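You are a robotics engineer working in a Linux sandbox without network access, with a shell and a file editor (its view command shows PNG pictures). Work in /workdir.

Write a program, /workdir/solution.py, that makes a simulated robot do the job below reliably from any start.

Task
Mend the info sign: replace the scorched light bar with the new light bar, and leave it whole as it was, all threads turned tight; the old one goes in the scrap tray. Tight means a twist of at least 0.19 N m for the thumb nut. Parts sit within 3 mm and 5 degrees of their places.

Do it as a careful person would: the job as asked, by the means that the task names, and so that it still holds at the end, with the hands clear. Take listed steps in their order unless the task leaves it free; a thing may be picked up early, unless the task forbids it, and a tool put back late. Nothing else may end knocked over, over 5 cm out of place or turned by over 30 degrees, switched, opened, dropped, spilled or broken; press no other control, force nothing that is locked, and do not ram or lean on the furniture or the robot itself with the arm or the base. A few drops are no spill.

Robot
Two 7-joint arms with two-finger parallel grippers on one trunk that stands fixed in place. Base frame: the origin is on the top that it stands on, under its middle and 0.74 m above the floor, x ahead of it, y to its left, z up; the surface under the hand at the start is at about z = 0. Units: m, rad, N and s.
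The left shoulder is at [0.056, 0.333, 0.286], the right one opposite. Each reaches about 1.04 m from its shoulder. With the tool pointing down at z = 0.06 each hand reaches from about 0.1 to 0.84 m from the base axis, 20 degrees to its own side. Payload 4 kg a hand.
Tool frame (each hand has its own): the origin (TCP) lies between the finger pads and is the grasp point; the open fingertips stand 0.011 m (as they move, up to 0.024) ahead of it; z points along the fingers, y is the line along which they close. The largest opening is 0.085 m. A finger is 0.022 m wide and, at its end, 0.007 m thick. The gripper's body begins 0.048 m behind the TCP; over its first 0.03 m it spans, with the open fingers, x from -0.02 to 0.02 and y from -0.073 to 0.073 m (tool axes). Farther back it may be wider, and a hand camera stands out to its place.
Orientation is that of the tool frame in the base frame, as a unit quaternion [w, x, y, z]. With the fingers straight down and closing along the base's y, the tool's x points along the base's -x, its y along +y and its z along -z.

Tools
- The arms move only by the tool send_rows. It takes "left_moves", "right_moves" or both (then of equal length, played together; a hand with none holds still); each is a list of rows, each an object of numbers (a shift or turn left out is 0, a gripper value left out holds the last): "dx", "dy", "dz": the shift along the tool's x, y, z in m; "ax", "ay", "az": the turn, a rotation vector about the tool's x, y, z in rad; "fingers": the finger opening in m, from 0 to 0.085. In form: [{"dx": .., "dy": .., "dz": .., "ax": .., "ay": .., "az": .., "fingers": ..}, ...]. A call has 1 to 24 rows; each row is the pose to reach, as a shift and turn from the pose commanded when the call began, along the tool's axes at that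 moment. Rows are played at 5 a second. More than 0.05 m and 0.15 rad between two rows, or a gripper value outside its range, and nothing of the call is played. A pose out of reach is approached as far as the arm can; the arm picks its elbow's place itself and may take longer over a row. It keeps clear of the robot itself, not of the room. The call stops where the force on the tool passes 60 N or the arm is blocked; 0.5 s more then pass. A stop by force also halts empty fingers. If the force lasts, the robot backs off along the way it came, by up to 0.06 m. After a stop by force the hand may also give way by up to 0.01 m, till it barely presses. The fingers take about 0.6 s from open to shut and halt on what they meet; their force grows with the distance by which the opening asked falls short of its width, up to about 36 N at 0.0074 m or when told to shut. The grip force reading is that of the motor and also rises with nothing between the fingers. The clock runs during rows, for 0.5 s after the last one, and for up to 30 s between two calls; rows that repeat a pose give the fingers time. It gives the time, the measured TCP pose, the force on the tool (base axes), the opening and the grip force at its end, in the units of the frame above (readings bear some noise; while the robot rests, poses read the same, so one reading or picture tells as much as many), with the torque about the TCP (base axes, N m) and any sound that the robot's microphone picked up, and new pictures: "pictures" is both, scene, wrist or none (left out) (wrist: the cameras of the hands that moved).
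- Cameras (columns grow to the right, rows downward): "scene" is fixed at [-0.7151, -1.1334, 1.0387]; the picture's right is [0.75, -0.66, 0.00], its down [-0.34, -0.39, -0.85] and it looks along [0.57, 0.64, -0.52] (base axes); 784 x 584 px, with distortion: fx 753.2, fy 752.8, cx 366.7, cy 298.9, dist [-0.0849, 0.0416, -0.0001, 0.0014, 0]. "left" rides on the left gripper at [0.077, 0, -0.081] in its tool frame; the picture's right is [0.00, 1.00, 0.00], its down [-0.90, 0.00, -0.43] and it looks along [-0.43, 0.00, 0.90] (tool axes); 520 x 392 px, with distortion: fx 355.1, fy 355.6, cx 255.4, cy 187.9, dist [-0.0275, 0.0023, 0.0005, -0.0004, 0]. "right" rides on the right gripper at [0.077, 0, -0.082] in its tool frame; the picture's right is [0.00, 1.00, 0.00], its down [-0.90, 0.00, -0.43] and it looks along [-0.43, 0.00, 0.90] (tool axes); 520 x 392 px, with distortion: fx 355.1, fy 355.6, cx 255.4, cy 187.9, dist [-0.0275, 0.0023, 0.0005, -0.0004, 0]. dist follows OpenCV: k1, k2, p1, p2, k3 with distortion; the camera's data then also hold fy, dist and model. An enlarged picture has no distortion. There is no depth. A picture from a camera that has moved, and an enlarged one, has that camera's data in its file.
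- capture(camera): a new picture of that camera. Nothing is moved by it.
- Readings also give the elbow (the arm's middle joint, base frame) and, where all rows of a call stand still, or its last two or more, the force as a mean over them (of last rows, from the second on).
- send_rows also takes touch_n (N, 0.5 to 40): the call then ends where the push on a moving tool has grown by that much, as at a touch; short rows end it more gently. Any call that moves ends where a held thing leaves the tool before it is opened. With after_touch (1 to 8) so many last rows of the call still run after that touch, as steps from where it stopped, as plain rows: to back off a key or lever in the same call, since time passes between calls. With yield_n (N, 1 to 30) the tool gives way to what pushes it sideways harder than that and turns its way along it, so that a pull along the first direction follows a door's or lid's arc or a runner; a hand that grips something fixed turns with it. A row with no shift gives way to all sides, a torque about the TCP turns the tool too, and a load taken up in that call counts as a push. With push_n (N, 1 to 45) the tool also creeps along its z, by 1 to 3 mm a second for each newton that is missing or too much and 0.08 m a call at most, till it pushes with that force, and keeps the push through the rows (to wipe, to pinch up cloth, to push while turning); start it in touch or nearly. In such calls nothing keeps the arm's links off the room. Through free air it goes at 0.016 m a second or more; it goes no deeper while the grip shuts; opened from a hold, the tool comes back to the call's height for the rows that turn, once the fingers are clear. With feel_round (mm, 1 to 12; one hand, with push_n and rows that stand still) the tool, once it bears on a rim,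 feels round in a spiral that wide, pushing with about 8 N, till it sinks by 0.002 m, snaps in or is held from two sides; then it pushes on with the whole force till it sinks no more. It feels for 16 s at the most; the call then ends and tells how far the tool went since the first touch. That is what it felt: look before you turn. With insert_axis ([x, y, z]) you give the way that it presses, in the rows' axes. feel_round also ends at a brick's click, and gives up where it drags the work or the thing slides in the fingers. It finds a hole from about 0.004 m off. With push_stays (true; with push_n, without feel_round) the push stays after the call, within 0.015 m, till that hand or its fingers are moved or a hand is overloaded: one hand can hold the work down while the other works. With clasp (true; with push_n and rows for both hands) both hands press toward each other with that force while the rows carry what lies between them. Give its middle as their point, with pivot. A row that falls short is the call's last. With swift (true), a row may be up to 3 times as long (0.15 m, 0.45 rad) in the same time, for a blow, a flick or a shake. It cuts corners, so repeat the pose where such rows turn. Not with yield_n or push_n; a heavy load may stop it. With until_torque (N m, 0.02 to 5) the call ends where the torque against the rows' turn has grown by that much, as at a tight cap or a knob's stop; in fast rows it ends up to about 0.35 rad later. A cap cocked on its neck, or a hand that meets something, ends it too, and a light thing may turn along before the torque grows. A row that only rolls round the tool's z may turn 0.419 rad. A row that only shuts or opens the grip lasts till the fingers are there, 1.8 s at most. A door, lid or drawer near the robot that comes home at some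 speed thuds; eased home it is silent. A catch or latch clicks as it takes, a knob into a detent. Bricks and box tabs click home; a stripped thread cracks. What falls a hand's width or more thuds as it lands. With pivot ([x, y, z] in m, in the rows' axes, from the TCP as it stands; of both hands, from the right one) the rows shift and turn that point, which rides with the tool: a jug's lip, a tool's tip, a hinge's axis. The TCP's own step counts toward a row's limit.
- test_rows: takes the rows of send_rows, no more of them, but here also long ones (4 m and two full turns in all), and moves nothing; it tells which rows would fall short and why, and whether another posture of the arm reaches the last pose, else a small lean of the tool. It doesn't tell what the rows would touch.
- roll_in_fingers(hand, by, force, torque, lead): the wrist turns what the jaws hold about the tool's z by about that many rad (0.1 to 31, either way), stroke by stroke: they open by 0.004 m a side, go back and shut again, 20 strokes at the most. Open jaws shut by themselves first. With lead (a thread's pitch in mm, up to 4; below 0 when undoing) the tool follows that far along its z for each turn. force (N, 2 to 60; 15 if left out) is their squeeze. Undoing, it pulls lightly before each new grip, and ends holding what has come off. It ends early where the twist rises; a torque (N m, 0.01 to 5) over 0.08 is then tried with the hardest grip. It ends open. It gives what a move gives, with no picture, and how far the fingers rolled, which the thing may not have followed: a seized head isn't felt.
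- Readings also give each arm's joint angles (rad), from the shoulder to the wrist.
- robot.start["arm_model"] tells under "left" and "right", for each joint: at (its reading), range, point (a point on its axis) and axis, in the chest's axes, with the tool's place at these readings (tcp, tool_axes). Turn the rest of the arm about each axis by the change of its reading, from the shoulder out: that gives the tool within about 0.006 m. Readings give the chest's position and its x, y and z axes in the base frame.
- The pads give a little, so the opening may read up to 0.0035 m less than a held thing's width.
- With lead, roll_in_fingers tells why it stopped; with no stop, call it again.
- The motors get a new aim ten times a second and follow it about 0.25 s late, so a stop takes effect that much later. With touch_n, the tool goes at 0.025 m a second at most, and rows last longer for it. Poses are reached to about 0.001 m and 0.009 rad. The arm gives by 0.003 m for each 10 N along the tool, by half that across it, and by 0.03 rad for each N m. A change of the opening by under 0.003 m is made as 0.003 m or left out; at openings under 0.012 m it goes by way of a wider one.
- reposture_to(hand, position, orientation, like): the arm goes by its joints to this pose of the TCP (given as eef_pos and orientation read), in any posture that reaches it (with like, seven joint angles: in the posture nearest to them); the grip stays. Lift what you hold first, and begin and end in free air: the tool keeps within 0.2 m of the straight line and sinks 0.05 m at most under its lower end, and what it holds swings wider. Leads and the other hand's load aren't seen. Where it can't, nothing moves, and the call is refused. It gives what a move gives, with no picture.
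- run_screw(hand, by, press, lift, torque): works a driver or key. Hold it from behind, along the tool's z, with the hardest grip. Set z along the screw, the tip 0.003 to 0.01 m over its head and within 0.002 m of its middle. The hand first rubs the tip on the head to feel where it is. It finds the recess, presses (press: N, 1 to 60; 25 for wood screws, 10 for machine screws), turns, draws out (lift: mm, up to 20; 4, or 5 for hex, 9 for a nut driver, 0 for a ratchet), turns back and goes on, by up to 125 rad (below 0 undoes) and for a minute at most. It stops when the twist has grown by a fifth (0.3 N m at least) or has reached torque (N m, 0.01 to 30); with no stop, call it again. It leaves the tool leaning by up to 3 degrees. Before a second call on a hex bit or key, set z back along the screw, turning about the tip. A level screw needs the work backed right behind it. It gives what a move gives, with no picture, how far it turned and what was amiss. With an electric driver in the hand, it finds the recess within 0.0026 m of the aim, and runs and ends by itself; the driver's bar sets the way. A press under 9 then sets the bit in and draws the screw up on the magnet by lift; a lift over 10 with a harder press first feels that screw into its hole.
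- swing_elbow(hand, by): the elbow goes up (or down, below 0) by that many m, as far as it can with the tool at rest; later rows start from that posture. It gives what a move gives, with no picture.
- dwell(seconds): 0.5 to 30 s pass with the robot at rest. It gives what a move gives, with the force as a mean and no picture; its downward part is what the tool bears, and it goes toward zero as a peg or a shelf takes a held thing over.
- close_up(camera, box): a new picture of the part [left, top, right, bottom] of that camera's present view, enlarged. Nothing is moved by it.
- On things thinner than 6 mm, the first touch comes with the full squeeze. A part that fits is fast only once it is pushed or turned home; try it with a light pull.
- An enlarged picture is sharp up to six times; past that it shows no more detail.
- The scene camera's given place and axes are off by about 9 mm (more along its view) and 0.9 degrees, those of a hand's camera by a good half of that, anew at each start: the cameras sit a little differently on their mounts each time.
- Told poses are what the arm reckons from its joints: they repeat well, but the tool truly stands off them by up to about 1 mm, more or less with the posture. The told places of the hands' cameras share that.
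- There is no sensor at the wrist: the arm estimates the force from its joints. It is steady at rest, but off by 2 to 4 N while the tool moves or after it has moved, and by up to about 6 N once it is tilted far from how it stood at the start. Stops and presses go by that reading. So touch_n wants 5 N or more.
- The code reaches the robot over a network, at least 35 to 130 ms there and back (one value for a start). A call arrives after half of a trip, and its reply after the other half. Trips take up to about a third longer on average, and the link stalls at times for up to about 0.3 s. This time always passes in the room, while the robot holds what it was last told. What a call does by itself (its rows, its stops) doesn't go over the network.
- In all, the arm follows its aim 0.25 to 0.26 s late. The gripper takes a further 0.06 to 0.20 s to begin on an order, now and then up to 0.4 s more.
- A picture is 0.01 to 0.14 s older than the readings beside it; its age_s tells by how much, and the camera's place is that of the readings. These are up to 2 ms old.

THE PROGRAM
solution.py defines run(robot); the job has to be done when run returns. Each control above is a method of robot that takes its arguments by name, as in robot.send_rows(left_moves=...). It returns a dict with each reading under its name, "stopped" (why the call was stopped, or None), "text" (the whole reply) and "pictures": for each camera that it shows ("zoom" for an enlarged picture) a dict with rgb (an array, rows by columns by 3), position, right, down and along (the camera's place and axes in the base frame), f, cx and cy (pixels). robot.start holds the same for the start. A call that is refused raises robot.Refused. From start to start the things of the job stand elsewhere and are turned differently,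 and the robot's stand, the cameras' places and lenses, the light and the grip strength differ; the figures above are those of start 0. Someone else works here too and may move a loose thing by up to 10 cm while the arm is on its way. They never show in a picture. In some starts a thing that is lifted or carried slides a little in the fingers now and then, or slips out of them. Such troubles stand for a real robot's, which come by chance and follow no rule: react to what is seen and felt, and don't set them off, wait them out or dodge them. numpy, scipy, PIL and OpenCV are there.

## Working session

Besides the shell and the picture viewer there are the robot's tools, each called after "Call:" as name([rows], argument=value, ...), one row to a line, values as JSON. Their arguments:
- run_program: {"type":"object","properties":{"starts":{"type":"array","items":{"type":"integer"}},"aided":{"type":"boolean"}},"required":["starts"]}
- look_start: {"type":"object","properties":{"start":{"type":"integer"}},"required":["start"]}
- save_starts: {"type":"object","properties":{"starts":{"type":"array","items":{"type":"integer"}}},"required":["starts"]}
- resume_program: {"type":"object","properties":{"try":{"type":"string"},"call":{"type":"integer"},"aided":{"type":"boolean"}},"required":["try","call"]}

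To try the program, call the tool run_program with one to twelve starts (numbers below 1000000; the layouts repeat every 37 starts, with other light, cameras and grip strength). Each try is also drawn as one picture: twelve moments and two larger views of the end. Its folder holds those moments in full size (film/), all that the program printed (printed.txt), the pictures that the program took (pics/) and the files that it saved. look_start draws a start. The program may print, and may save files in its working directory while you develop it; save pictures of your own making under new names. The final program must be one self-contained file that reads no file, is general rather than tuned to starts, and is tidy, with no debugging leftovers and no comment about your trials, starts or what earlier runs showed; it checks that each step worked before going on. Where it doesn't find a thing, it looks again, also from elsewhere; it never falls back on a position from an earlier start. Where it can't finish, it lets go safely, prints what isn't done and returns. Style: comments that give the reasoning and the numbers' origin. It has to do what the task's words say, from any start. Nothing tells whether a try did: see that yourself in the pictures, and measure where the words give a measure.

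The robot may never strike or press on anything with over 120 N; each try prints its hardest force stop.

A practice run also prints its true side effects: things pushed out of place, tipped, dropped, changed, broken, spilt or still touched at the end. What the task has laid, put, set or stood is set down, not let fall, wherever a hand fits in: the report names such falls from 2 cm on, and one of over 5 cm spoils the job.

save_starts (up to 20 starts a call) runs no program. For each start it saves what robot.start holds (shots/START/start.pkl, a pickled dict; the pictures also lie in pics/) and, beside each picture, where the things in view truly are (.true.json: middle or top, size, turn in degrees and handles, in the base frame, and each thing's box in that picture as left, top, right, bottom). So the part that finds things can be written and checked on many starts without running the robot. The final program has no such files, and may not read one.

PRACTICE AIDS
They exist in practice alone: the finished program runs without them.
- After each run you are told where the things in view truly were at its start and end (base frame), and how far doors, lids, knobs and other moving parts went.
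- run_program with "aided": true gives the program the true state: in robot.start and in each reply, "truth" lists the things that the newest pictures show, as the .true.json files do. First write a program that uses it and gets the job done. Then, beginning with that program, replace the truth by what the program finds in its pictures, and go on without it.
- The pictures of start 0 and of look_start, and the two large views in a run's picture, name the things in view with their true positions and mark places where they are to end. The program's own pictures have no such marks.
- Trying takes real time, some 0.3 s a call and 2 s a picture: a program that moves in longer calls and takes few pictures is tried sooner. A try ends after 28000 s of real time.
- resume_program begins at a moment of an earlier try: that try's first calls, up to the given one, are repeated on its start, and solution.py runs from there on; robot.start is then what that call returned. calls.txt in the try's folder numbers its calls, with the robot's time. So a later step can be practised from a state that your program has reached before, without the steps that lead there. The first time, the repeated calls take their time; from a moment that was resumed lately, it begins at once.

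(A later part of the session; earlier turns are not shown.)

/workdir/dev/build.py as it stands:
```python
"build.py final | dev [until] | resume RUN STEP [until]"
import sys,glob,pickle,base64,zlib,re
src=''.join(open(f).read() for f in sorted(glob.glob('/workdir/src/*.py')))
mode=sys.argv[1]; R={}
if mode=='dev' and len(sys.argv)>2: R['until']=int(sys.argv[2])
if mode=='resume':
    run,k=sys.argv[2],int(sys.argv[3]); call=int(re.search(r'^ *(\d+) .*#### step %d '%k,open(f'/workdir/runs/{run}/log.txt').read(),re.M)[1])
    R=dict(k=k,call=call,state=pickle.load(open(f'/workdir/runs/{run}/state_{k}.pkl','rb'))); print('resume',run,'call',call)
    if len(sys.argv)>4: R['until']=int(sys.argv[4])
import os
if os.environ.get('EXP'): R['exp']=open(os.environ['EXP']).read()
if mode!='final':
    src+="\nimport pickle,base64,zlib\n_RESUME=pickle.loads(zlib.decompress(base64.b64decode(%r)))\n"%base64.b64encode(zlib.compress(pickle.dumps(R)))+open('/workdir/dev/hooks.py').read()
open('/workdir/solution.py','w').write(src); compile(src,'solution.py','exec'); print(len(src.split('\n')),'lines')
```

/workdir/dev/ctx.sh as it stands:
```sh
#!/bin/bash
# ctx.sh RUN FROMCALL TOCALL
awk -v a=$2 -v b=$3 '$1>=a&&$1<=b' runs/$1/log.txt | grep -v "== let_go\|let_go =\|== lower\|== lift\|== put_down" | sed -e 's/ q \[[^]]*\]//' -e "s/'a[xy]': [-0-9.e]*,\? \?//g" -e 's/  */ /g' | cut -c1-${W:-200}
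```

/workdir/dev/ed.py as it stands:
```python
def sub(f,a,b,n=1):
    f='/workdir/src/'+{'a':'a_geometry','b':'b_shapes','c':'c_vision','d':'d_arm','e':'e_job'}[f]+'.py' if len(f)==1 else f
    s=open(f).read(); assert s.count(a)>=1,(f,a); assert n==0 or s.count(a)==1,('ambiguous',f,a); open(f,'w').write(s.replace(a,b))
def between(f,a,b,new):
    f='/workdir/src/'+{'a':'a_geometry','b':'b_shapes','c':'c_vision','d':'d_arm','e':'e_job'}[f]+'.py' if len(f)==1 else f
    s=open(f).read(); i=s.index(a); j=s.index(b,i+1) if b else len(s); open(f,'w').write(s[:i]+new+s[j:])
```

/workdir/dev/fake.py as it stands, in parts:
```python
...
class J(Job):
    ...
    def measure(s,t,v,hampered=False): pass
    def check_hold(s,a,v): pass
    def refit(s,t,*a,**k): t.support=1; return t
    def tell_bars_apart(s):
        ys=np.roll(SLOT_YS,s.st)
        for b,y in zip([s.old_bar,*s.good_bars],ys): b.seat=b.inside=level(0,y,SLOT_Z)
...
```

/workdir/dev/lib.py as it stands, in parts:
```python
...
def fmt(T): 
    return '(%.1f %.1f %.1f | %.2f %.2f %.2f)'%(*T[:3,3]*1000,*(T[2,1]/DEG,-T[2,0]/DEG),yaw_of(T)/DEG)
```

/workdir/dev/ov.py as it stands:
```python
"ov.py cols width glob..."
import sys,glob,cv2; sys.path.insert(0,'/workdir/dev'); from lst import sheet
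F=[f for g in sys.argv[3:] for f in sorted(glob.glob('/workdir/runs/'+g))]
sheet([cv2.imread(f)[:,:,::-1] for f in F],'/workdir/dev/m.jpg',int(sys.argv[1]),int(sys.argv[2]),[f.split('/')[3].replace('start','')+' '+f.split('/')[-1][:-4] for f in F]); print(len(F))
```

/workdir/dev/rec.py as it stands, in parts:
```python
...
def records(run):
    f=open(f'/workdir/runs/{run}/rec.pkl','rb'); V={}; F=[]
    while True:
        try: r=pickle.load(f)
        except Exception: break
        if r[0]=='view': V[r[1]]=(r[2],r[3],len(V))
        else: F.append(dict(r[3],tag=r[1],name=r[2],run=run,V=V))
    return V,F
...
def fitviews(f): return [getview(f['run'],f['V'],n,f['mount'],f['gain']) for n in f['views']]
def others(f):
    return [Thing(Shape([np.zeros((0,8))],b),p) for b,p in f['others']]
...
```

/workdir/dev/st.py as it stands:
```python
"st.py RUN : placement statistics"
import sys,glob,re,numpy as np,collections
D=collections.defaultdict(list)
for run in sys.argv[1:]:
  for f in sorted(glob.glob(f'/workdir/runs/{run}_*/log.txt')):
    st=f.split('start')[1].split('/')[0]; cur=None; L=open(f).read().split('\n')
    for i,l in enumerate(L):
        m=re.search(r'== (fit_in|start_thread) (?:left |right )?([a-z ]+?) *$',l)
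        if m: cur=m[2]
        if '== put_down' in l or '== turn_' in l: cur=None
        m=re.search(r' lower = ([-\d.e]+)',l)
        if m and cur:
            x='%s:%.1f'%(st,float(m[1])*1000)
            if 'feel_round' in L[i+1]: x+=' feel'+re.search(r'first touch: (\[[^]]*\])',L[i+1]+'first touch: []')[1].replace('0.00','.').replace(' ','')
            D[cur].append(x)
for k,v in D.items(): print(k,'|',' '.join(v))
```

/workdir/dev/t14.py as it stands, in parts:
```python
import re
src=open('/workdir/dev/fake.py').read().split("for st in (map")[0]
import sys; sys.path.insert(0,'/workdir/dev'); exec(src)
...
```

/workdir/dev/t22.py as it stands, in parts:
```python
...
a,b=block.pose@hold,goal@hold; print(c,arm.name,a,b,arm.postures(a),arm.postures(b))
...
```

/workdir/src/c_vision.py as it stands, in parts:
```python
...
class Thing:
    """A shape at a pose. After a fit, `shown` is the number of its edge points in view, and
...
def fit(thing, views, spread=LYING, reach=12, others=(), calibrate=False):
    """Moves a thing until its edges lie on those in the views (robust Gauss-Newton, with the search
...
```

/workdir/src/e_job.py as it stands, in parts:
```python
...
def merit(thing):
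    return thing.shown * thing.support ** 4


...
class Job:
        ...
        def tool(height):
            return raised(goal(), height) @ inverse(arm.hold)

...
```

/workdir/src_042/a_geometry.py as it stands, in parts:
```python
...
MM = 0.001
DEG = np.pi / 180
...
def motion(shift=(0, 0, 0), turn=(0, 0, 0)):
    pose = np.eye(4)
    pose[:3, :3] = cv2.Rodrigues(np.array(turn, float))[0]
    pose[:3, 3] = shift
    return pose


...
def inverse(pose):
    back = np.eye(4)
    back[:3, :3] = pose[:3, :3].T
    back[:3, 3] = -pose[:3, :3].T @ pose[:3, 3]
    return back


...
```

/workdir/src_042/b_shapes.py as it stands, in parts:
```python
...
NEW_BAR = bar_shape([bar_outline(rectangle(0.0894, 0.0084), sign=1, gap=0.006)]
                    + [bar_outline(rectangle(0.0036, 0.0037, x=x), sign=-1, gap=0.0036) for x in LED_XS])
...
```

```bash
cd /workdir; python - <<'E'
import sys; sys.path.insert(0,'dev')
from ed import *
sub('/workdir/dev/fake.py','''    def check_hold(s,a,v): pass
''','''    def check_hold(s,a,v): pass
    def is_loose(s,a): return a.load is None
    def twist_borne(s,*a): super().twist_borne(*a); return 1
''')
E
cd dev; time python fake.py 0 5 9 18 35 | cut -c1-330; cd ..; python dev/build.py dev
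```

```text
1905 lines
Traceback (most recent call last):
  File "/workdir/dev/fake.py", line 4, in <module>
    LAY=layouts(); np.set_printoptions(precision=2,suppress=True,linewidth=200)
  File "/workdir/dev/plan.py", line 5, in layouts
    d=pickle.load(open(f'shots/{s}/start.pkl','rb')); T={}
                  ~~~~^^^^^^^^^^^^^^^^^^^^^^^^^^^^^
FileNotFoundError: [Errno 2] No such file or directory: 'shots/0/start.pkl'

real	0m0.505s
user	0m0.650s
sys	0m0.048s
```

```bash
cd /workdir; time python dev/fake.py 0 5 9 18 35 | cut -c1-400
```

```text
0 sim 910 cpu 2 LIMIT left [ 0.    0.15  0.    1.61 -0.    1.38  3.14] cal right (2, 3) c1.1 thumb:L sweep2.4 thumb:R c1.1 frame:L c0.2 face:L c1.1 scorc:R(t0) c0.9 new:R(t0) c0.2 face:L c0.5 frame:L c0.1 thumb:L sweep2.4 c0.2 thumb:R
5 sim 842 cpu 2 cal right (2, 3) BERTH (330.0 221.0 0.0 | 0.00 -0.00 -34.00) c0.0 face:R c1.5 thumb:L sweep3.2 thumb:R via1 c1.5 frame:L c0.3 face:L c0.2 scorc:R(t0) c0.3 new:L(t0) c0.3 face:L c0.5 frame:L c0.1 thumb:L sweep3.2 c0.2 thumb:R
9 sim 782 cpu 2 LIMIT left [0.06 0.19 0.   1.56 0.   1.39 3.08] cal right (2, 3) c1.6 thumb:L sweep3.2 thumb:R c1.6 frame:L c0.1 face:L c1.0 scorc:R(t0) c1.0 new:L(t0) c0.1 face:L c0.5 frame:L c0.1 thumb:L sweep3.2 c0.2 thumb:R
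18 sim 776 cpu 5 c2.0 sweep2.4 thumb:L thumb:L c2.0 frame:R via1 c0.4 face:R via1 c1.2 scorc:R(t12) c1.8 c1.4 new:R(t0) c0.4 face:R via1 c0.6 via1 frame:R via1 sweep2.4 c0.2 via1 thumb:L c0.2 thumb:L
35 sim 806 cpu 2 c2.1 thumb:L sweep2.4 thumb:R c2.1 frame:L c0.1 face:R c0.2 scorc:R(t0) c0.2 new:L(t0) c0.1 face:R c0.5 frame:L c0.2 thumb:L sweep2.4 c0.2 thumb:R
real	0m14.926s
user	0m15.274s
sys	0m0.513s
```

Call:
run_program(starts=[37,40,44,47,49,51,52,53,55,56,57,59], aided=true)

```text
start 37: the program ran to its end; ended at 1067 s after 516 calls; force stops 0; side effects: none; picture: runs/044_start37/film.png
truly, at the start (base frame, m): sign housing middle [0.325, 0.187, 0.027], turned -32.0 degrees; new light bar middle [0.279, -0.077, 0.008], turned -74.0 degrees; sign face middle [0.325, 0.187, 0.047], turned -32.0 degrees; sign frame middle [0.325, 0.187, 0.047], turned -32.0 degrees; thumb nut middle [0.202, 0.265, 0.053], turned -32.0 degrees; thumb nut middle [0.447, 0.109, 0.053], turned -32.0 degrees; scrap top [0.348, -0.393, 0.004], turned 7.0 degrees; repair leaflet middle [0.66, -0.216, 0.133], turned -104.0 degrees; scrap tray middle [0.348, -0.393, 0.014], turned 7.0 degrees
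truly, at the end (base frame, m): sign housing middle [0.325, 0.187, 0.027], turned -32.0 degrees; sign face middle [0.325, 0.187, 0.047], turned -32.0 degrees; sign frame middle [0.325, 0.186, 0.047], turned -32.0 degrees; thumb nut middle [0.448, 0.11, 0.053], turned 105.0 degrees; scorched light bar middle [0.348, -0.393, 0.012], turned -173.0 degrees; scrap top [0.348, -0.393, 0.004], turned 7.0 degrees
Trying again: the frame slipped out of the fingers.
The sign is mended.

start 40: the program ran to its end; ended at 1057 s after 495 calls; force stops 0; side effects: none; picture: runs/044_start40/film.png
truly, at the start (base frame, m): sign housing middle [0.337, 0.113, 0.027], turned -97.0 degrees; new light bar middle [0.171, -0.212, 0.008], turned -157.0 degrees; sign face middle [0.337, 0.113, 0.047], turned -97.0 degrees; sign frame middle [0.337, 0.113, 0.047], turned -97.0 degrees; thumb nut middle [0.353, 0.257, 0.053], turned -97.0 degrees; thumb nut middle [0.32, -0.032, 0.053], turned -97.0 degrees; scrap top [0.426, -0.32, 0.004], turned -114.0 degrees; repair leaflet middle [0.713, 0.101, 0.133], turned -85.0 degrees; scrap tray middle [0.426, -0.32, 0.014], turned -114.0 degrees
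truly, at the end (base frame, m): sign housing middle [0.335, 0.113, 0.027], turned -97.0 degrees; sign face middle [0.336, 0.113, 0.047], turned -97.0 degrees; sign frame middle [0.335, 0.114, 0.047], turned -97.0 degrees; thumb nut middle [0.318, -0.031, 0.053], turned 78.0 degrees; scorched light bar middle [0.427, -0.32, 0.012], turned -114.0 degrees; scrap top [0.426, -0.32, 0.004], turned -114.0 degrees
Trying again: the thumb nut isn't where it was.
The sign is mended.

start 44: the program ran to its end; ended at 1057 s after 470 calls; force stops 0; side effects: none; picture: runs/044_start44/film.png
truly, at the start (base frame, m): sign housing middle [0.301, 0.12, 0.027], turned -109.0 degrees; new light bar middle [0.113, -0.133, 0.008], turned 22.0 degrees; sign face middle [0.301, 0.12, 0.047], turned -109.0 degrees; sign frame middle [0.301, 0.12, 0.047], turned -109.0 degrees; thumb nut middle [0.347, 0.258, 0.053], turned -109.0 degrees; thumb nut middle [0.254, -0.017, 0.053], turned -109.0 degrees; scrap top [0.363, -0.222, 0.004], turned -23.0 degrees; repair leaflet middle [0.663, -0.121, 0.133], turned -92.0 degrees; scrap tray middle [0.363, -0.222, 0.014], turned -23.0 degrees
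truly, at the end (base frame, m): sign housing middle [0.302, 0.121, 0.027], turned -109.0 degrees; sign face middle [0.301, 0.122, 0.047], turned -109.0 degrees; sign frame middle [0.302, 0.121, 0.047], turned -109.0 degrees; thumb nut middle [0.254, -0.016, 0.053], turned 79.0 degrees; scorched light bar middle [0.364, -0.22, 0.012], turned 157.0 degrees; scrap top [0.363, -0.222, 0.004], turned -23.0 degrees
The sign is mended.

start 47: the program ran to its end; ended at 993 s after 471 calls; force stops 0; side effects: none; picture: runs/044_start47/film.png
truly, at the start (base frame, m): sign housing middle [0.288, -0.102, 0.027], turned -51.0 degrees; sign face middle [0.288, -0.102, 0.047], turned -51.0 degrees; sign frame middle [0.288, -0.102, 0.047], turned -51.0 degrees; thumb nut middle [0.198, 0.012, 0.053], turned -51.0 degrees; thumb nut middle [0.379, -0.215, 0.053], turned -51.0 degrees; scrap top [0.386, -0.525, 0.004], turned 108.0 degrees; scrap tray middle [0.386, -0.525, 0.014], turned 108.0 degrees; repair leaflet middle [0.644, -0.242, 0.133], turned -94.0 degrees
truly, at the end (base frame, m): sign housing middle [0.29, -0.101, 0.027], turned -52.0 degrees; sign face middle [0.29, -0.101, 0.047], turned -52.0 degrees; sign frame middle [0.29, -0.101, 0.047], turned -52.0 degrees; thumb nut middle [0.2, 0.013, 0.053], turned 110.0 degrees; thumb nut middle [0.379, -0.214, 0.053], turned 67.0 degrees; scorched light bar middle [0.386, -0.526, 0.012], turned -72.0 degrees; scrap top [0.386, -0.525, 0.004], turned 108.0 degrees
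Trying again: the new bar isn't where it was.
The sign is mended.

start 49: the program ran to its end; ended at 984 s after 483 calls; force stops 0; side effects: none; picture: runs/044_start49/film.png
truly, at the start (base frame, m): sign housing middle [0.334, -0.128, 0.027], turned -34.0 degrees; new light bar middle [0.176, -0.511, 0.008], turned -108.0 degrees; sign face middle [0.334, -0.128, 0.047], turned -34.0 degrees; sign frame middle [0.334, -0.128, 0.047], turned -34.0 degrees; thumb nut middle [0.213, -0.047, 0.053], turned -34.0 degrees; thumb nut middle [0.454, -0.208, 0.053], turned -34.0 degrees; scrap top [0.435, -0.475, 0.004], turned 94.0 degrees; repair leaflet middle [0.696, -0.123, 0.133], turned -85.0 degrees; scrap tray middle [0.435, -0.475, 0.014], turned 94.0 degrees
truly, at the end (base frame, m): sign housing middle [0.332, -0.127, 0.027], turned -33.0 degrees; sign face middle [0.331, -0.127, 0.047], turned -33.0 degrees; sign frame middle [0.332, -0.128, 0.047], turned -34.0 degrees; thumb nut middle [0.211, -0.048, 0.053], turned 68.0 degrees; scorched light bar middle [0.435, -0.474, 0.012], turned -86.0 degrees; scrap top [0.435, -0.475, 0.004], turned 94.0 degrees
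The sign is mended.

start 51: the program ran to its end; ended at 984 s after 460 calls; force stops 0; side effects: none; picture: runs/044_start51/film.png
truly, at the start (base frame, m): sign housing middle [0.432, -0.092, 0.027], turned -82.0 degrees; new light bar middle [0.219, -0.164, 0.008], turned -49.0 degrees; sign face middle [0.432, -0.092, 0.047], turned -82.0 degrees; sign frame middle [0.432, -0.092, 0.047], turned -82.0 degrees; thumb nut middle [0.412, 0.051, 0.053], turned -82.0 degrees; thumb nut middle [0.452, -0.236, 0.053], turned -82.0 degrees; scrap top [0.274, -0.45, 0.004], turned 100.0 degrees; repair leaflet middle [0.696, -0.012, 0.133], turned -97.0 degrees; scrap tray middle [0.274, -0.45, 0.014], turned 100.0 degrees
truly, at the end (base frame, m): sign housing middle [0.432, -0.093, 0.027], turned -82.0 degrees; sign face middle [0.432, -0.093, 0.047], turned -82.0 degrees; sign frame middle [0.433, -0.093, 0.047], turned -82.0 degrees; thumb nut middle [0.413, 0.051, 0.053], turned -39.0 degrees; thumb nut middle [0.452, -0.236, 0.053], turned -23.0 degrees; scorched light bar middle [0.274, -0.45, 0.012], turned -79.0 degrees; scrap top [0.274, -0.45, 0.004], turned 100.0 degrees
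The sign is mended.

start 52: the program ran to its end; ended at 957 s after 465 calls; force stops 0; side effects: none; picture: runs/044_start52/film.png
truly, at the start (base frame, m): sign housing middle [0.257, -0.05, 0.027], turned -121.0 degrees; new light bar middle [0.147, -0.626, 0.008], turned -47.0 degrees; sign face middle [0.257, -0.05, 0.047], turned -121.0 degrees; sign frame middle [0.257, -0.05, 0.047], turned -121.0 degrees; thumb nut middle [0.331, 0.075, 0.053], turned -121.0 degrees; thumb nut middle [0.183, -0.175, 0.053], turned -121.0 degrees; scrap top [0.267, -0.346, 0.004], turned -177.0 degrees; repair leaflet middle [0.57, -0.174, 0.133], turned -78.0 degrees; scrap tray middle [0.267, -0.346, 0.014], turned -177.0 degrees
truly, at the end (base frame, m): sign housing middle [0.258, -0.049, 0.027], turned -121.0 degrees; sign face middle [0.258, -0.049, 0.047], turned -121.0 degrees; sign frame middle [0.258, -0.049, 0.047], turned -121.0 degrees; thumb nut middle [0.333, 0.075, 0.053], turned -86.0 degrees; thumb nut middle [0.183, -0.173, 0.053], turned -85.0 degrees; scorched light bar middle [0.267, -0.347, 0.012], turned -177.0 degrees; scrap top [0.267, -0.346, 0.004], turned -177.0 degrees
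The sign is mended.

start 53: the program ran to its end; ended at 968 s after 449 calls; force stops 0; side effects: none; picture: runs/044_start53/film.png
truly, at the start (base frame, m): sign housing middle [0.352, 0.152, 0.027], turned -102.0 degrees; new light bar middle [0.265, -0.278, 0.008], turned -114.0 degrees; sign face middle [0.352, 0.152, 0.047], turned -102.0 degrees; sign frame middle [0.352, 0.152, 0.047], turned -102.0 degrees; thumb nut middle [0.382, 0.294, 0.053], turned -102.0 degrees; thumb nut middle [0.322, 0.01, 0.053], turned -102.0 degrees; scrap top [0.428, -0.283, 0.004], turned -103.0 degrees; scrap tray middle [0.428, -0.283, 0.014], turned -103.0 degrees; repair leaflet middle [0.678, 0.01, 0.133], turned -91.0 degrees
truly, at the end (base frame, m): sign housing middle [0.351, 0.155, 0.027], turned -101.0 degrees; sign face middle [0.35, 0.154, 0.047], turned -101.0 degrees; sign frame middle [0.351, 0.155, 0.047], turned -101.0 degrees; thumb nut middle [0.379, 0.297, 0.053], turned -100.0 degrees; scorched light bar middle [0.429, -0.283, 0.012], turned -102.0 degrees; scrap top [0.428, -0.283, 0.004], turned -103.0 degrees
The sign is mended.

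start 55: the program ran to its end; ended at 1104 s after 538 calls; force stops 0; side effects: none; picture: runs/044_start55/film.png
truly, at the start (base frame, m): sign housing middle [0.245, -0.098, 0.027], turned -107.0 degrees; new light bar middle [0.31, -0.341, 0.008], turned -165.0 degrees; sign face middle [0.245, -0.098, 0.047], turned -107.0 degrees; sign frame middle [0.245, -0.098, 0.047], turned -107.0 degrees; thumb nut middle [0.287, 0.04, 0.053], turned -107.0 degrees; thumb nut middle [0.203, -0.237, 0.053], turned -107.0 degrees; scrap top [0.313, -0.479, 0.004], turned -10.0 degrees; repair leaflet middle [0.607, -0.233, 0.133], turned -83.0 degrees; scrap tray middle [0.313, -0.479, 0.014], turned -10.0 degrees
truly, at the end (base frame, m): sign housing middle [0.242, -0.099, 0.027], turned -106.0 degrees; sign face middle [0.241, -0.099, 0.047], turned -106.0 degrees; sign frame middle [0.242, -0.098, 0.047], turned -107.0 degrees; thumb nut middle [0.283, 0.04, 0.053], turned 174.0 degrees; thumb nut middle [0.201, -0.238, 0.053], turned -164.0 degrees; scorched light bar middle [0.314, -0.478, 0.012], turned 170.0 degrees; scrap top [0.313, -0.479, 0.004], turned -10.0 degrees
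Trying again: the new bar didn't go into its place.
Trying again: the thumb nut isn't where it was.
The sign is mended.

start 56: the program ran to its end; ended at 1035 s after 484 calls; force stops 0; side effects: none; picture: runs/044_start56/film.png
truly, at the start (base frame, m): sign housing middle [0.339, 0.005, 0.027], turned -107.0 degrees; new light bar middle [0.235, -0.307, 0.008], turned -140.0 degrees; sign face middle [0.339, 0.005, 0.047], turned -107.0 degrees; sign frame middle [0.339, 0.005, 0.047], turned -107.0 degrees; thumb nut middle [0.381, 0.143, 0.053], turned -107.0 degrees; thumb nut middle [0.296, -0.134, 0.053], turned -107.0 degrees; scrap top [0.395, -0.337, 0.004], turned -86.0 degrees; scrap tray middle [0.395, -0.337, 0.014], turned -86.0 degrees; repair leaflet middle [0.634, -0.112, 0.133], turned -81.0 degrees
truly, at the end (base frame, m): sign housing middle [0.337, 0.007, 0.027], turned -107.0 degrees; sign face middle [0.338, 0.007, 0.047], turned -107.0 degrees; sign frame middle [0.338, 0.006, 0.047], turned -107.0 degrees; thumb nut middle [0.379, 0.146, 0.053], turned -73.0 degrees; thumb nut middle [0.295, -0.131, 0.053], turned 116.0 degrees; scorched light bar middle [0.397, -0.337, 0.012], turned -86.0 degrees; scrap top [0.395, -0.337, 0.004], turned -86.0 degrees
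Trying again: the thumb nut isn't where it was.
The sign is mended.

start 57: the program ran to its end; ended at 1007 s after 466 calls; force stops 0; side effects: none; picture: runs/044_start57/film.png
truly, at the start (base frame, m): sign housing middle [0.363, 0.185, 0.027], turned -146.0 degrees; new light bar middle [0.083, -0.111, 0.008], turned -93.0 degrees; sign face middle [0.363, 0.185, 0.047], turned -146.0 degrees; sign frame middle [0.363, 0.185, 0.047], turned -146.0 degrees; thumb nut middle [0.483, 0.266, 0.053], turned -146.0 degrees; thumb nut middle [0.243, 0.105, 0.053], turned -146.0 degrees; scrap top [0.339, -0.246, 0.004], turned 98.0 degrees; scrap tray middle [0.339, -0.246, 0.014], turned 98.0 degrees; repair leaflet middle [0.661, 0.078, 0.133], turned -90.0 degrees
truly, at the end (base frame, m): sign housing middle [0.363, 0.186, 0.027], turned -146.0 degrees; sign face middle [0.363, 0.186, 0.047], turned -146.0 degrees; sign frame middle [0.362, 0.186, 0.047], turned -146.0 degrees; thumb nut middle [0.483, 0.267, 0.053], turned -54.0 degrees; thumb nut middle [0.242, 0.105, 0.053], turned 28.0 degrees; scorched light bar middle [0.339, -0.245, 0.012], turned 98.0 degrees; scrap top [0.339, -0.246, 0.004], turned 98.0 degrees
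The sign is mended.

start 59: the program ran to its end; ended at 1083 s after 474 calls; force stops 0; side effects: none; picture: runs/044_start59/film.png
truly, at the start (base frame, m): sign housing middle [0.268, -0.048, 0.027], turned -138.0 degrees; new light bar middle [0.17, -0.583, 0.008], turned -74.0 degrees; sign face middle [0.268, -0.048, 0.047], turned -138.0 degrees; sign frame middle [0.268, -0.048, 0.047], turned -138.0 degrees; thumb nut middle [0.376, 0.05, 0.053], turned -138.0 degrees; thumb nut middle [0.161, -0.145, 0.053], turned -138.0 degrees; scrap top [0.399, -0.496, 0.004], turned -90.0 degrees; repair leaflet middle [0.602, -0.211, 0.133], turned -100.0 degrees; scrap tray middle [0.399, -0.496, 0.014], turned -90.0 degrees
truly, at the end (base frame, m): sign housing middle [0.265, -0.046, 0.027], turned -138.0 degrees; sign face middle [0.265, -0.047, 0.047], turned -138.0 degrees; sign frame middle [0.265, -0.046, 0.047], turned -138.0 degrees; thumb nut middle [0.372, 0.051, 0.053], turned -151.0 degrees; thumb nut middle [0.158, -0.144, 0.053], turned 107.0 degrees; scorched light bar middle [0.4, -0.496, 0.012], turned 91.0 degrees; scrap top [0.399, -0.496, 0.004], turned -90.0 degrees
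Trying again: the thumb nut slipped out of the fingers.
The sign is mended.
```

```bash
cd /workdir; for r in runs/044_*; do echo "$(basename $r): $(awk '/== screw_on/{printf " | "} /== twist_borne/{a=substr($5,1,1)} /twist_borne =/{printf "%s%s ", a, $5}' $r/log.txt | cut -c1-200) $(tail -1 $r/log.txt)"; grep -h "TROUBLE\|REFUSED" $r/log.txt | cut -c1-200; done; python dev/st.py 044 2>&1 | tail -40
```

```text
044_start37:  | l0.545  | r0.6725   516 1067.2 END cpu 31
 178  472.2 TROUBLE the frame slipped out of the fingers
044_start40:  |  | l0.56  | r0.6325   495 1057.4 END cpu 25
 341  712.0 TROUBLE the thumb nut isn't where it was
044_start44:  | r0.3625  | l0.5525   470 1057.1 END cpu 24
044_start47:  | l0.5125  | l0.53   471  992.7 END cpu 29
 231  531.4 TROUBLE the new bar isn't where it was
044_start49:  | r0.5125  | l0.51   483  984.2 END cpu 25
044_start51:  | r0.6  | l0.52   460  983.6 END cpu 22
044_start52:  | l0.42  | l0.555   465  957.3 END cpu 22
044_start53:  | l0.495  | l0.46   449  967.6 END cpu 22
044_start55:  |  | l0.615  | l0.62   538 1104.3 END cpu 25
 258  576.8 TROUBLE the new bar didn't go into its place
 373  735.1 TROUBLE the thumb nut isn't where it was
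044_start56:  |  | l0.495  | l0.72   484 1035.2 END cpu 24
 330  694.2 TROUBLE the thumb nut isn't where it was
044_start57:  | r0.4175  | l0.64   466 1007.2 END cpu 22
044_start59:  | l0.425  | l0.3875   474 1082.7 END cpu 25
  95  294.8 TROUBLE the thumb nut slipped out of the fingers
new bar | 37:-0.0 40:-0.6 44:0.4 47:0.6 51:0.1 52:0.4 53:0.4 55:3.2 55:0.1 56:0.3 57:-1.1 59:0.4
face | 37:1.7 40:-0.2 44:2.4 47:0.2 49:-0.2 51:0.0 52:0.1 53:-0.2 55:2.5 56:-0.1 57:0.1 59:-1.7
frame | 37:-0.7 40:0.3 44:2.5 47:0.4 49:0.2 51:-0.3 52:0.0 53:-1.4 55:-0.8 56:0.6 57:-0.7 59:0.0
thumb nut | 37:6.3 37:6.1 40:9.8 40:6.3 44:8.6 44:6.4 47:6.3 47:5.9 49:6.0 49:5.9 51:7.7 51:5.2 52:6.1 52:5.8 53:6.6 53:4.5 55:5.9 55:5.8 56:6.6 56:5.2 57:6.7 57:5.5 59:7.1 59:9.2
```

```bash
cd /workdir; W=200 dev/ctx.sh 044_start55 236 300 | grep -v " swin \|== " | cut -c1-200; for x in "40 341" "55 373" "56 330" "47 231"; do set -- $x; echo; W=200 dev/ctx.sh 044_start$1 $(($2-3)) $(($2+24)) | grep "measure\|recognise\|TROUBLE\|guesses\|close " | cut -c1-180; done
```

```text
 236 535.0 R send 2x{'dx': 0.0002, 'dy': 0.0003, 'dz': 0.0646, 'az': 0.0009} -> (247.8 -79.6 67.7 | 0.05 -0.32 -106.67) F [-0.2 -2.3 2. ] Tz -0.02 w 0.0853 
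 237 535.0 measure sign (241.9 -98.7 -0.2 | -0.06 0.00 -106.63) d [ 0.04 0.01 -0.24 -0.06 0. 0.01] s0.87 n819 fits 1 TRUE [243. -99.] z0 y-107.0 t0
 238 536.0 R send 1x{'dx': -0.0002, 'dz': -0.0284} -> (247.6 -79.6 96.8 | 0.18 -0.14 -106.58) F [ 0.7 -1.6 -0.4] Tz -0.02 w 0.0853 
 239 539.2 R repo -> (329.0 -335.6 127.6 | 0.16 0.33 -165.07) F [0.6 0.5 2.7] Tz -0.01 w 0.0853 
 240 539.2 measure new bar (310.0 -340.9 0.0 | 0.00 0.01 15.06) d [ 0.1 -0.24 0.04 -0. 0.01 0.05] s0.98 n129 fits 3 TRUE [ 310. -341.] z0 y-165.0 t0
 241 540.3 R send 2x{'dx': -0.0001, 'dz': 0.0646, 'az': -0.0023} -> (328.8 -335.6 63.0 | -0.06 -0.45 -165.05) F [0.9 1.1 1.9] Tz -0.02 w 0.0853 
 242 540.3 measure new bar (309.8 -340.6 -0.2 | -0.00 0.03 15.03) d [-0.09 0.3 -0.2 0. 0.03 -0.03] s0.98 n129 fits 3 TRUE [ 310. -341.] z0 y-165.0 t0
 243 541.9 R send 1x{'fingers': 0.03} -> (328.8 -335.6 63.3 | -0.06 -0.45 -165.05) F [0.9 1.1 1.9] Tz -0.02 w 0.0296 
 244 543.9 R send 1x{'dx': 0.0006, 'dz': 0.0355, 'az': -0.0015} {'touch_n': 8} -> (329.4 -335.6 27.9 | -0.23 0.03 -164.94) F [ 1.6 -0.4 2.1] Tz 0.08 w 0.0296 
 245 544.9 R send 1x{'fingers': 0.0} -> (329.1 -335.6 27.6 | -0.34 0.05 -164.94) F [ 1.1 -0.9 2. ] Tz 0.1 w 0.0179 
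 246 546.1 R send 1x{'dy': -0.0001, 'dz': -0.016} {'touch_n': 8} -> (329.2 -335.4 44.3 | -0.21 0.14 -164.94) F [0.3 0.8 1.7] Tz -0.21 w 0.0179 
 247 547.2 R send 2x{'dx': 0.0002, 'dy': -0.0003, 'dz': -0.0687} -> (329.1 -335.1 112.9 | -0.23 0.03 -164.94) F [-0.6 -0.6 -1.4] Tz 0.13 w 0.0179 
 248 550.4 R repo -> (247.2 -79.6 112.3 | -0.53 0.25 -106.83) F [ 1.2 -0.8 -0.5] Tz 0.02 w 0.0179 
 249 550.4 check_hold new bar (240.7 -98.4 84.6 | 0.19 -0.06 73.40) d [-0.02 0.51 0.2 -0. 0.12 0.26] s0.96 n76 fits 3 TRUE [242. -98.] z84 y-106.0 t0
 249 550.4 measure sign (242.2 -98.8 -0.0 | -0.01 -0.03 -106.52) d [ 0.03 0.29 -0.02 -0.01 -0.03 0.11] s0.88 n212 fits 1 TRUE [243. -99.] z0 y-107.0 t0
 250 553.5 R send 2x{'dx': -0.0002, 'dy': 0.002, 'dz': 0.0597, 'az': -0.0014} {'touch_n': 8} -> (249.3 -81.1 53.0 | -0.37 0.27 -106.42) F [-1.3 0.6 2.4] Tz 0.2 w 0.0179 
 251 553.5 check_hold new bar (249.3 -78.7 25.4 | 0.03 -0.11 73.43) d [ 0.16 -0.1 0.07 -0. -0.03 -0.38] s0.97 n76 fits 3 TRUE [ 244. -100.] z25 y-106.0 t0
 251 553.5 measure sign (242.2 -98.9 0.0 | -0.04 0.06 -106.63) d [ 0.04 0.05 0.04 -0.04 0.06 -0.11] s0.67 n140 fits 1 TRUE [243. -99.] z0 y-107.0 t0
 252 554.6 R send 1x{'dx': -0.0213, 'dy': -0.0011, 'dz': 0.0043, 'az': -0.0009} -> (242.0 -100.2 49.3 | -0.14 -0.18 -106.42) F [2.4 0.1 1.3] Tz 0.11 w 0.0179 
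 253 555.4 R send 1x{'dx': -0.0009, 'dy': 0.0005, 'dz': 0.0027, 'az': -0.0009} -> (242.3 -102.1 46.0 | -0.60 0.16 -106.42) F [ 3.1 -0.7 1.9] Tz 0.06 w 0.0179 
 254 556.2 R send 1x{'dx': 0.0009, 'dy': -0.0004, 'dz': 0.0014, 'az': -0.0009} -> (242.1 -100.2 44.8 | -0.23 -0.11 -106.42) F [ 1. -1.3 0.5] Tz -0.02 w 0.0179 
 255 557.0 R send 1x{'dx': -0.0009, 'dy': 0.0004, 'dz': 0.0022, 'az': -0.0009} -> (242.3 -101.8 42.3 | -0.41 0.60 -106.42) F [2.2 0.5 2.9] Tz 0.02 w 0.0179 
 256 558.8 R send 13x{'dx': -0.0003, 'dy': 0.0002, 'dz': 0.0248} {'touch_n': 6} -> (242.8 -101.3 35.8 | -0.32 -0.05 -106.51) F [-0.1 -0.1 3.3] Tz 0.1 w 0.0179 STOP stopped in row 6 (right hand): the f
 256 558.8 lower = 0.0032
 257 560.0 R send 3x{} {'push_n': 8} -> (242.8 -101.4 35.7 | -0.16 -0.02 -106.51) F [0.3 1.2 7.1] Tz -0.07 w 0.0179 
 258 576.8 R send 3x{} {'push_n': 8, 'feel_round': 2} -> (242.8 -102.0 35.5 | -0.39 0.44 -106.01) F [-6.7 6.2 7.8] Tz -0.5 w 0.0179 TEXT ['the right tool went since the first touch: [0.0002, -0.0008, 
 258 576.8 TROUBLE the new bar didn't go into its place
 259 577.9 R send 2x{'dx': 0.0006, 'dy': -0.0005, 'dz': -0.0775} -> (245.3 -103.9 111.2 | -0.48 0.51 -105.94) F [ 0.2 -1.2 1.1] Tz -0.07 w 0.0179 
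 260 580.8 R repo -> (198.7 187.8 111.9 | -0.08 0.31 -119.90) F [1.4 0.6 2.1] Tz -0.05 w 0.0179 
 261 580.8 check_hold new bar (188.0 170.8 86.6 | -0.27 3.26 59.56) d [-0.4 0.16 2.34 -0. 3.41 -0.39] s0.99 n75 fits 3 TRUE [190. 171.] z81 y-120.0 t3
 262 584.6 R send 2x{'dx': 0.0208, 'dy': 0.0009, 'dz': 0.0736, 'az': -0.0078} {'touch_n': 8} -> (210.1 205.9 39.0 | -0.74 3.74 -119.59) F [ 0.6 -0.9 1.9] Tz -0.03 w 0.0179 
 263 584.6 check_hold new bar (200.1 190.0 12.7 | 0.42 -0.12 59.92) d [-0.27 -0.21 0.15 0. 0.05 0.03] s1.00 n75 fits 3 TRUE [202. 190.] z12 y-120.0 t0
 264 587.3 R send 14x{'dx': -0.0018, 'dy': 0.0004, 'dz': 0.0276} {'touch_n': 6} -> (210.4 206.5 26.9 | -0.74 3.74 -119.59) F [0.6 0. 2.9] Tz -0.05 w 0.0179 STOP stopped in row 10 (right hand): the for
 264 587.3 lower = 0.0006
 265 588.3 R send 1x{'fingers': 0.03} -> (209.7 205.5 26.9 | -0.74 3.74 -119.59) F [1.3 0.8 1.7] Tz -0.09 w 0.0299 
 266 589.0 R send 1x{'dx': 0.0023, 'dy': -0.0005, 'dz': -0.0349} -> (210.1 205.9 62.5 | -0.48 3.72 -119.59) F [ 0.6 -0.8 1.6] Tz 0.0 w 0.0299 
 267 590.2 R send 1x{'fingers': 0.085} -> (210.2 205.8 61.1 | -0.51 3.21 -119.59) F [1.4 0.3 1.5] Tz 0.05 w 0.0853 
 269 591.3 R send 2x{'dx': 0.0036, 'dy': -0.0006, 'dz': -0.0649} -> (209.7 205.6 127.1 | -0.61 3.27 -119.59) F [1.9 1.4 1.9] Tz 0.0 w 0.0853 
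 270 591.3 measure new bar (200.2 190.7 0.3 | -0.00 -0.02 60.08) d [ 0.01 0.2 0.28 0. -0.02 0.17] s1.00 n253 fits 3 TRUE [202. 190.] z0 y-120.0 t0
 270 591.3 choose = 0.2797 right (20.0 -0.0 28.0 | 0.00 -0.00 180.00) (242.2 -98.8 5.0 | 0.01 0.03 73.48)
 271 594.2 R repo -> (247.7 -80.0 133.4 | 0.21 0.28 -106.42) F [ 0.5 0.8 -0.4] Tz -0.03 w 0.0853 
 272 594.2 measure sign (242.0 -98.6 0.0 | -0.06 -0.03 -106.62) d [-0.15 -0.29 0.02 -0.06 -0.03 -0.11] s0.89 n470 fits 1 TRUE [243. -99.] z0 y-107.0 t0
 273 595.3 R send 2x{'dx': 0.0001, 'dy': -0.0002, 'dz': 0.0654, 'az': 0.0017} -> (247.4 -79.4 67.8 | -0.05 -0.25 -106.26) F [-0.6 -1.1 1.6] Tz 0.05 w 0.0853 
 274 595.3 measure sign (242.0 -98.6 -0.0 | -0.03 -0.03 -106.61) d [ 0.03 0.01 -0.03 -0.03 -0.03 0.01] s0.87 n820 fits 1 TRUE [243. -99.] z0 y-107.0 t0
 275 596.3 R send 1x{'dx': -0.0001, 'dz': -0.0283} -> (248.0 -79.4 96.2 | 0.02 -0.16 -106.42) F [2.6 1.7 0.6] Tz 0.01 w 0.0853 
 276 599.3 R repo -> (209.7 207.7 127.4 | 0.08 -0.31 -120.00) F [ 0.3 -0.1 1.7] Tz -0.03 w 0.0853 
 277 599.3 measure new bar (200.1 190.5 -0.0 | -0.00 0.01 60.04) d [-0.16 0.03 -0.04 -0. 0.01 -0.05] s1.00 n129 fits 3 TRUE [202. 190.] z0 y-120.0 t0
 278 600.5 R send 2x{'dx': 0.0007, 'dy': 0.0002, 'dz': 0.0644, 'az': -0.0006} -> (210.7 209.1 64.3 | 0.07 0.36 -120.00) F [ 1.2 -0.5 2.1] Tz 0.02 w 0.0853 
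 279 600.5 measure new bar (200.4 190.5 0.0 | 0.00 0.03 60.09) d [ 0.06 -0.25 0.01 0. 0.03 0.06] s1.00 n129 fits 3 TRUE [202. 190.] z0 y-120.0 t0
 280 602.0 R send 1x{'fingers': 0.03} -> (210.7 208.4 64.1 | 0.07 0.36 -120.00) F [1.4 0.2 1.7] Tz 0.06 w 0.0299 
 281 604.0 R send 1x{'dx': -0.0009, 'dy': -0.0001, 'dz': 0.0361, 'az': -0.0016} {'touch_n': 8} -> (210.0 207.5 27.9 | -0.02 -0.26 -120.00) F [ 0.8 -0.9 2.4] Tz 0.01 w 0.0299 
 282 605.2 R send 1x{'fingers': 0.0} -> (210.1 207.5 28.2 | -0.02 -0.26 -120.00) F [ 1. -1.3 2.1] Tz 0.06 w 0.0179 
 283 606.4 R send 1x{'dx': -0.0001, 'dz': -0.016} {'touch_n': 8} -> (210.7 207.9 43.7 | -0.02 -0.26 -120.00) F [-0.2 0.3 0.2] Tz -0.1 w 0.0179 
 284 607.4 R send 2x{'dx': -0.0003, 'dz': -0.0695} -> (209.9 207.4 114.1 | -0.02 -0.26 -120.00) F [ 0.9 1.1 -0.1] Tz 0.04 w 0.0179 
 285 610.4 R repo -> (247.8 -79.8 113.5 | -0.25 -0.53 -106.83) F [ 1.9 -0.5 -0.4] Tz -0.03 w 0.0179 
 286 610.4 check_hold new bar (241.1 -98.4 85.3 | 0.23 0.53 73.10) d [ 0.03 0.98 -0.14 -0. 0.22 -0.15] s0.95 n76 fits 3 TRUE [242. -98.] z85 y-107.0 t0
 286 610.4 measure sign (241.8 -98.7 -0.1 | -0.01 -0.06 -106.65) d [ 0.09 -0.11 -0.11 -0.01 -0.06 -0.04] s0.88 n217 fits 1 TRUE [243. -99.] z0 y-107.0 t0
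 287 613.6 R send 2x{'dx': 0.0002, 'dy': 0.0008, 'dz': 0.0602, 'az': -0.0042} {'touch_n': 8} -> (248.0 -80.4 53.0 | 0.18 0.44 -106.26) F [ 0.9 -0.4 2.2] Tz -0.07 w 0.0179 
 288 613.6 check_hold new bar (242.1 -98.6 24.7 | -0.20 -0.42 73.58) d [ 0.1 -0.28 0.29 0. 0.02 -0.1 ] s0.97 n76 fits 3 TRUE [243. -99.] z24 y-106.0 t1
 288 613.6 measure sign (242.1 -98.8 -0.2 | -0.04 0.11 -106.64) d [ 0.01 0.3 -0.16 -0.04 0.11 0.02] s0.68 n182 fits 1 TRUE [243. -99.] z0 y-107.0 t0
 289 614.6 R send 1x{'dx': 0.0001, 'dy': -0.0001, 'dz': 0.004, 'az': 0.0041} -> (248.3 -80.0 48.9 | 0.00 -0.00 -106.83) F [0.4 0.3 2.1] Tz 0.02 w 0.0179 
 290 615.4 R send 1x{'dx': -0.0004, 'dy': -0.0003, 'dz': 0.0019, 'az': -0.0059} -> (247.7 -80.3 47.4 | -0.28 -0.37 -106.26) F [ 0.2 -3.3 1.1] Tz -0.03 w 0.0179 
 291 616.2 R send 1x{'dx': 0.0001, 'dy': 0.0002, 'dz': 0.0024, 'az': 0.0041} -> (247.7 -80.6 45.1 | 0.00 -0.00 -106.26) F [-0.2 -1.8 0.7] Tz 0.02 w 0.0179 
 292 617.0 R send 1x{'dx': 0.0004, 'dy': 0.0001, 'dz': 0.0021, 'az': 0.0041} -> (248.2 -79.9 42.4 | 0.00 -0.00 -106.83) F [-1.1 -0.7 0.9] Tz 0.08 w 0.0179 
 293 619.1 R send 13x{'dz': 0.0244} {'touch_n': 6} -> (248.5 -79.8 33.1 | 0.02 -0.16 -106.67) F [ 0.6 -0.9 2.4] Tz 0.04 w 0.0179 STOP stopped in row 8 (right hand): the force on the tool changed by as
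 293 619.1 lower = 0.0001
 294 620.1 R send 1x{'fingers': 0.03} -> (248.5 -79.8 33.1 | 0.02 -0.16 -106.67) F [ 1.6 -0.8 2.7] Tz -0.02 w 0.0299 
 295 620.8 R send 1x{'dx': -0.0001, 'dz': -0.035} -> (247.9 -80.5 68.2 | 0.16 0.02 -106.83) F [0.3 0.6 0.7] Tz -0.11 w 0.0299 
 296 622.1 R send 1x{'fingers': 0.085} -> (248.0 -80.4 68.3 | 0.09 -0.07 -106.83) F [ 0. -0.7 1.6] Tz 0.02 w 0.0853 
 298 623.1 R send 2x{'dx': -0.0001, 'dy': 0.0001, 'dz': -0.065} -> (247.6 -80.6 133.6 | 0.16 0.02 -106.67) F [ 2. -0.3 -0.7] Tz 0.03 w 0.0853 
 299 623.1 measure sign (241.9 -98.8 -0.2 | -0.08 -0.05 -106.63) d [ 0.08 0.1 -0.24 -0.08 -0.05 0.03] s0.85 n752 fits 1 TRUE [243. -99.] z0 y-107.0 t0
 299 623.1 measure new bar (242.0 -98.5 4.7 | -0.04 0.13 73.10) d [-0.32 0.29 -0.37 0. -0.05 -0.07] s0.97 n258 fits 3 TRUE [243. -98.] z5 y-107.0 t0
 299 623.1 #### step 10 cpu 19
 300 628.1 R repo -> (259.8 -94.0 149.9 | 0.11 0.03 -34.44) F [-1.1 0.2 1.2] Tz 0.02 w 0.0853 

 339 710.9 measure thumb nut (340.8 -129.8 -0.0 | -0.00 0.00 -179.89) d [-0.85 -0.19 -0.01 -0. 0. 0. ] s1.00 n55 fits 1 TRUE [ 341. -130.] z0 y-46.0 t0
 341 712.0 TROUBLE the thumb nut isn't where it was
 341 712.0 measure thumb nut (340.8 -129.8 0.0 | 0.00 -0.00 -179.89) d [0. 0. 0. 0. 0. 0.] s0.00 n55 fits 1 TRUE [ 284. -130.] z0 y-49.0 t0
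 351 735.9 guesses (282.9 -130.2 1.2 | 0.00 -0.00 -0.00) s0.95 n165 (485.7 -85.6 33.7 | -0.00 0.00 0.00) s0.38 n165 (271.5 89.2 36.5 | 0.00 -0.00 0.00) s0.44 n70 (459.0 -263.7 18.9
 362 765.1 recognise_nut (283.0 -129.8 -0.5 | 0.00 -0.00 0.00) tilt 0 z-axis [-0. -0. 1.] s0.99 n110 TRUE [ 284. -130.] z0 y-49.0 t0
 364 767.0 measure thumb nut (282.7 -130.1 -0.0 | 0.00 -0.00 0.00) d [-0.32 -0.32 -0. 0. -0. -0. ] s1.00 n55 fits 1 TRUE [ 284. -130.] z0 y-49.0 t0

 371 733.9 measure thumb nut (400.5 -230.7 -0.0 | 0.00 -0.00 -134.93) d [-0.2 0.47 -0.01 0. -0. 0. ] s1.00 n55 fits 1 TRUE [ 402. -230.] z0 y-90.0 t0
 373 735.1 TROUBLE the thumb nut isn't where it was
 373 735.1 measure thumb nut (400.5 -230.7 0.0 | 0.00 -0.00 -134.93) d [0. 0. 0. 0. 0. 0.] s0.00 n55 fits 1 TRUE [ 344. -231.] z0 y-96.0 t0
 383 761.4 guesses (343.3 -231.9 1.3 | 0.00 -0.00 -0.00) s0.95 n165 (659.8 -52.2 1.6 | 0.00 0.00 -0.00) s1.00 n55 (613.5 -385.4 -4.7 | -0.00 0.00 -0.00) s0.40 n139 (600.1 -119.9 2.
 395 795.8 recognise_nut (343.0 -231.7 -0.0 | 0.00 0.00 -0.00) tilt 0 z-axis [ 0. -0. 1.] s1.00 n110 TRUE [ 344. -231.] z0 y-96.0 t0

 328 693.1 measure thumb nut (160.7 -151.4 0.0 | -0.00 -0.00 134.77) d [-0.21 0.7 0.01 -0. -0. 0. ] s1.00 n55 fits 1 TRUE [ 162. -152.] z0 y-90.0 t0
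 330 694.2 TROUBLE the thumb nut isn't where it was
 330 694.2 measure thumb nut (160.7 -151.4 0.0 | 0.00 -0.00 134.77) d [0. 0. 0. 0. 0. 0.] s0.00 n55 fits 1 TRUE [ 177. -109.] z0 y-91.0 t0
 343 723.8 guesses (184.1 -78.6 1.2 | -0.00 -0.00 0.00) s0.96 n165 (385.7 -275.5 27.8 | 0.00 -0.00 -0.00) s0.45 n110 (198.3 -77.0 37.8 | -0.00 0.00 -0.00) s0.40 n165 (-60.4 -23.9 1
 351 742.0 recognise_nut (185.3 -78.3 -0.2 | -0.00 -0.00 0.00) tilt 0 z-axis [-0. 0. 1.] s1.00 n71 TRUE [186. -79.] z0 y-92.0 t0

 229 530.3 measure new bar (155.8 -609.2 -0.3 | -0.00 -0.00 109.72) d [-0.06 0. -0.31 -0. -0. 0.01] s1.00 n129 fits 3 TRUE [ 155. -609.] z0 y-70.0 t0
 231 531.4 TROUBLE the new bar isn't where it was
 231 531.4 measure new bar (149.4 -592.8 0.0 | 0.00 -0.00 109.63) d [-4.46 0.49 0.01 0. -0. -0.09] s0.25 n118 fits 3 TRUE [ 131. -608.] z0 y-70.0 t0
 239 544.7 guesses (94.3 -607.0 -1.0 | 0.04 0.01 110.85) s1.00 n387 bare(115.6 -663.0 -2.8 | 0.02 -0.11 110.85) s0.67 n294 bare(65.1 -530.4 -2.9 | 0.01 0.20 110.84) s0.58 n294 bare
 243 564.0 close new bar (93.9 -606.9 -1.1 | 0.01 -0.07 110.82) d [ 0.25 0.32 -0.12 -0.03 -0.08 -0.03] s1.00 n258 fits 3 TRUE [ 93. -607.] z0 y-69.0 t0
 243 564.0 recognise_bar (93.9 -606.9 -1.1 | 0.01 -0.07 110.82) tilt 0 z-axis [ 0. -0. 1.] s1.00 n258 TRUE [ 93. -607.] z0 y-69.0 t0
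 246 571.3 measure sign (290.1 -100.5 -0.1 | 0.12 -0.05 -51.56) d [-0.31 0.35 -0.1 0.12 -0.05 -0.01] s0.91 n473 fits 1 TRUE [ 289. -101.] z0 y-52.0 t0
 248 572.6 measure sign (290.1 -100.6 -0.2 | 0.11 -0.08 -51.58) d [-0.01 -0.06 -0.19 0.11 -0.08 -0.02] s0.89 n836 fits 1 TRUE [ 289. -101.] z0 y-52.0 t0
 252 580.8 measure new bar (94.2 -607.1 -0.4 | -0.00 -0.00 110.82) d [-0.31 -0.2 -0.37 -0. -0. -0. ] s1.00 n129 fits 3 TRUE [ 93. -607.] z0 y-69.0 t0
 254 582.0 measure new bar (93.9 -606.8 -0.0 | -0.00 0.00 110.86) d [ 0.44 0.2 -0.03 -0. 0. 0.04] s0.91 n129 fits 3 TRUE [ 93. -607.] z0 y-69.0 t0
```

```bash
cd /workdir; python dev/ov.py 2 780 '044_start55/ov/02[45][91]_check*'; cd dev; python - <<'E'
from rec import *
V,F=records('044_start55')
a,f=[f for f in F if f['tag']=='check_hold' and f['views'][0] in (249,251)]
v=fitviews(f); start=v[0].tool@inverse(fitviews(a)[0].tool)@a['pose']
for k in (-1,0,1):
    t=fit(Thing(NEW_BAR,start@motion((k*.022,0,0))),v,np.array([3*MM,1.5*MM,1.5*MM,.5*DEG,1.5*DEG,.5*DEG]),12,others(f)); print(k,fmt(t.pose),t.support,t.shown,merit(t))
E
```

```text
2
-1 (236.7 -120.9 25.3 | 0.03 -0.06 73.40) 0.9508196721311475 61 49.85657830391089
0 (243.1 -99.8 25.4 | 0.03 -0.14 73.43) 0.9473684210526315 76 61.219419740486934
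1 (249.3 -78.7 25.4 | 0.03 -0.11 73.43) 0.9736842105263158 76 68.31028575594111
```

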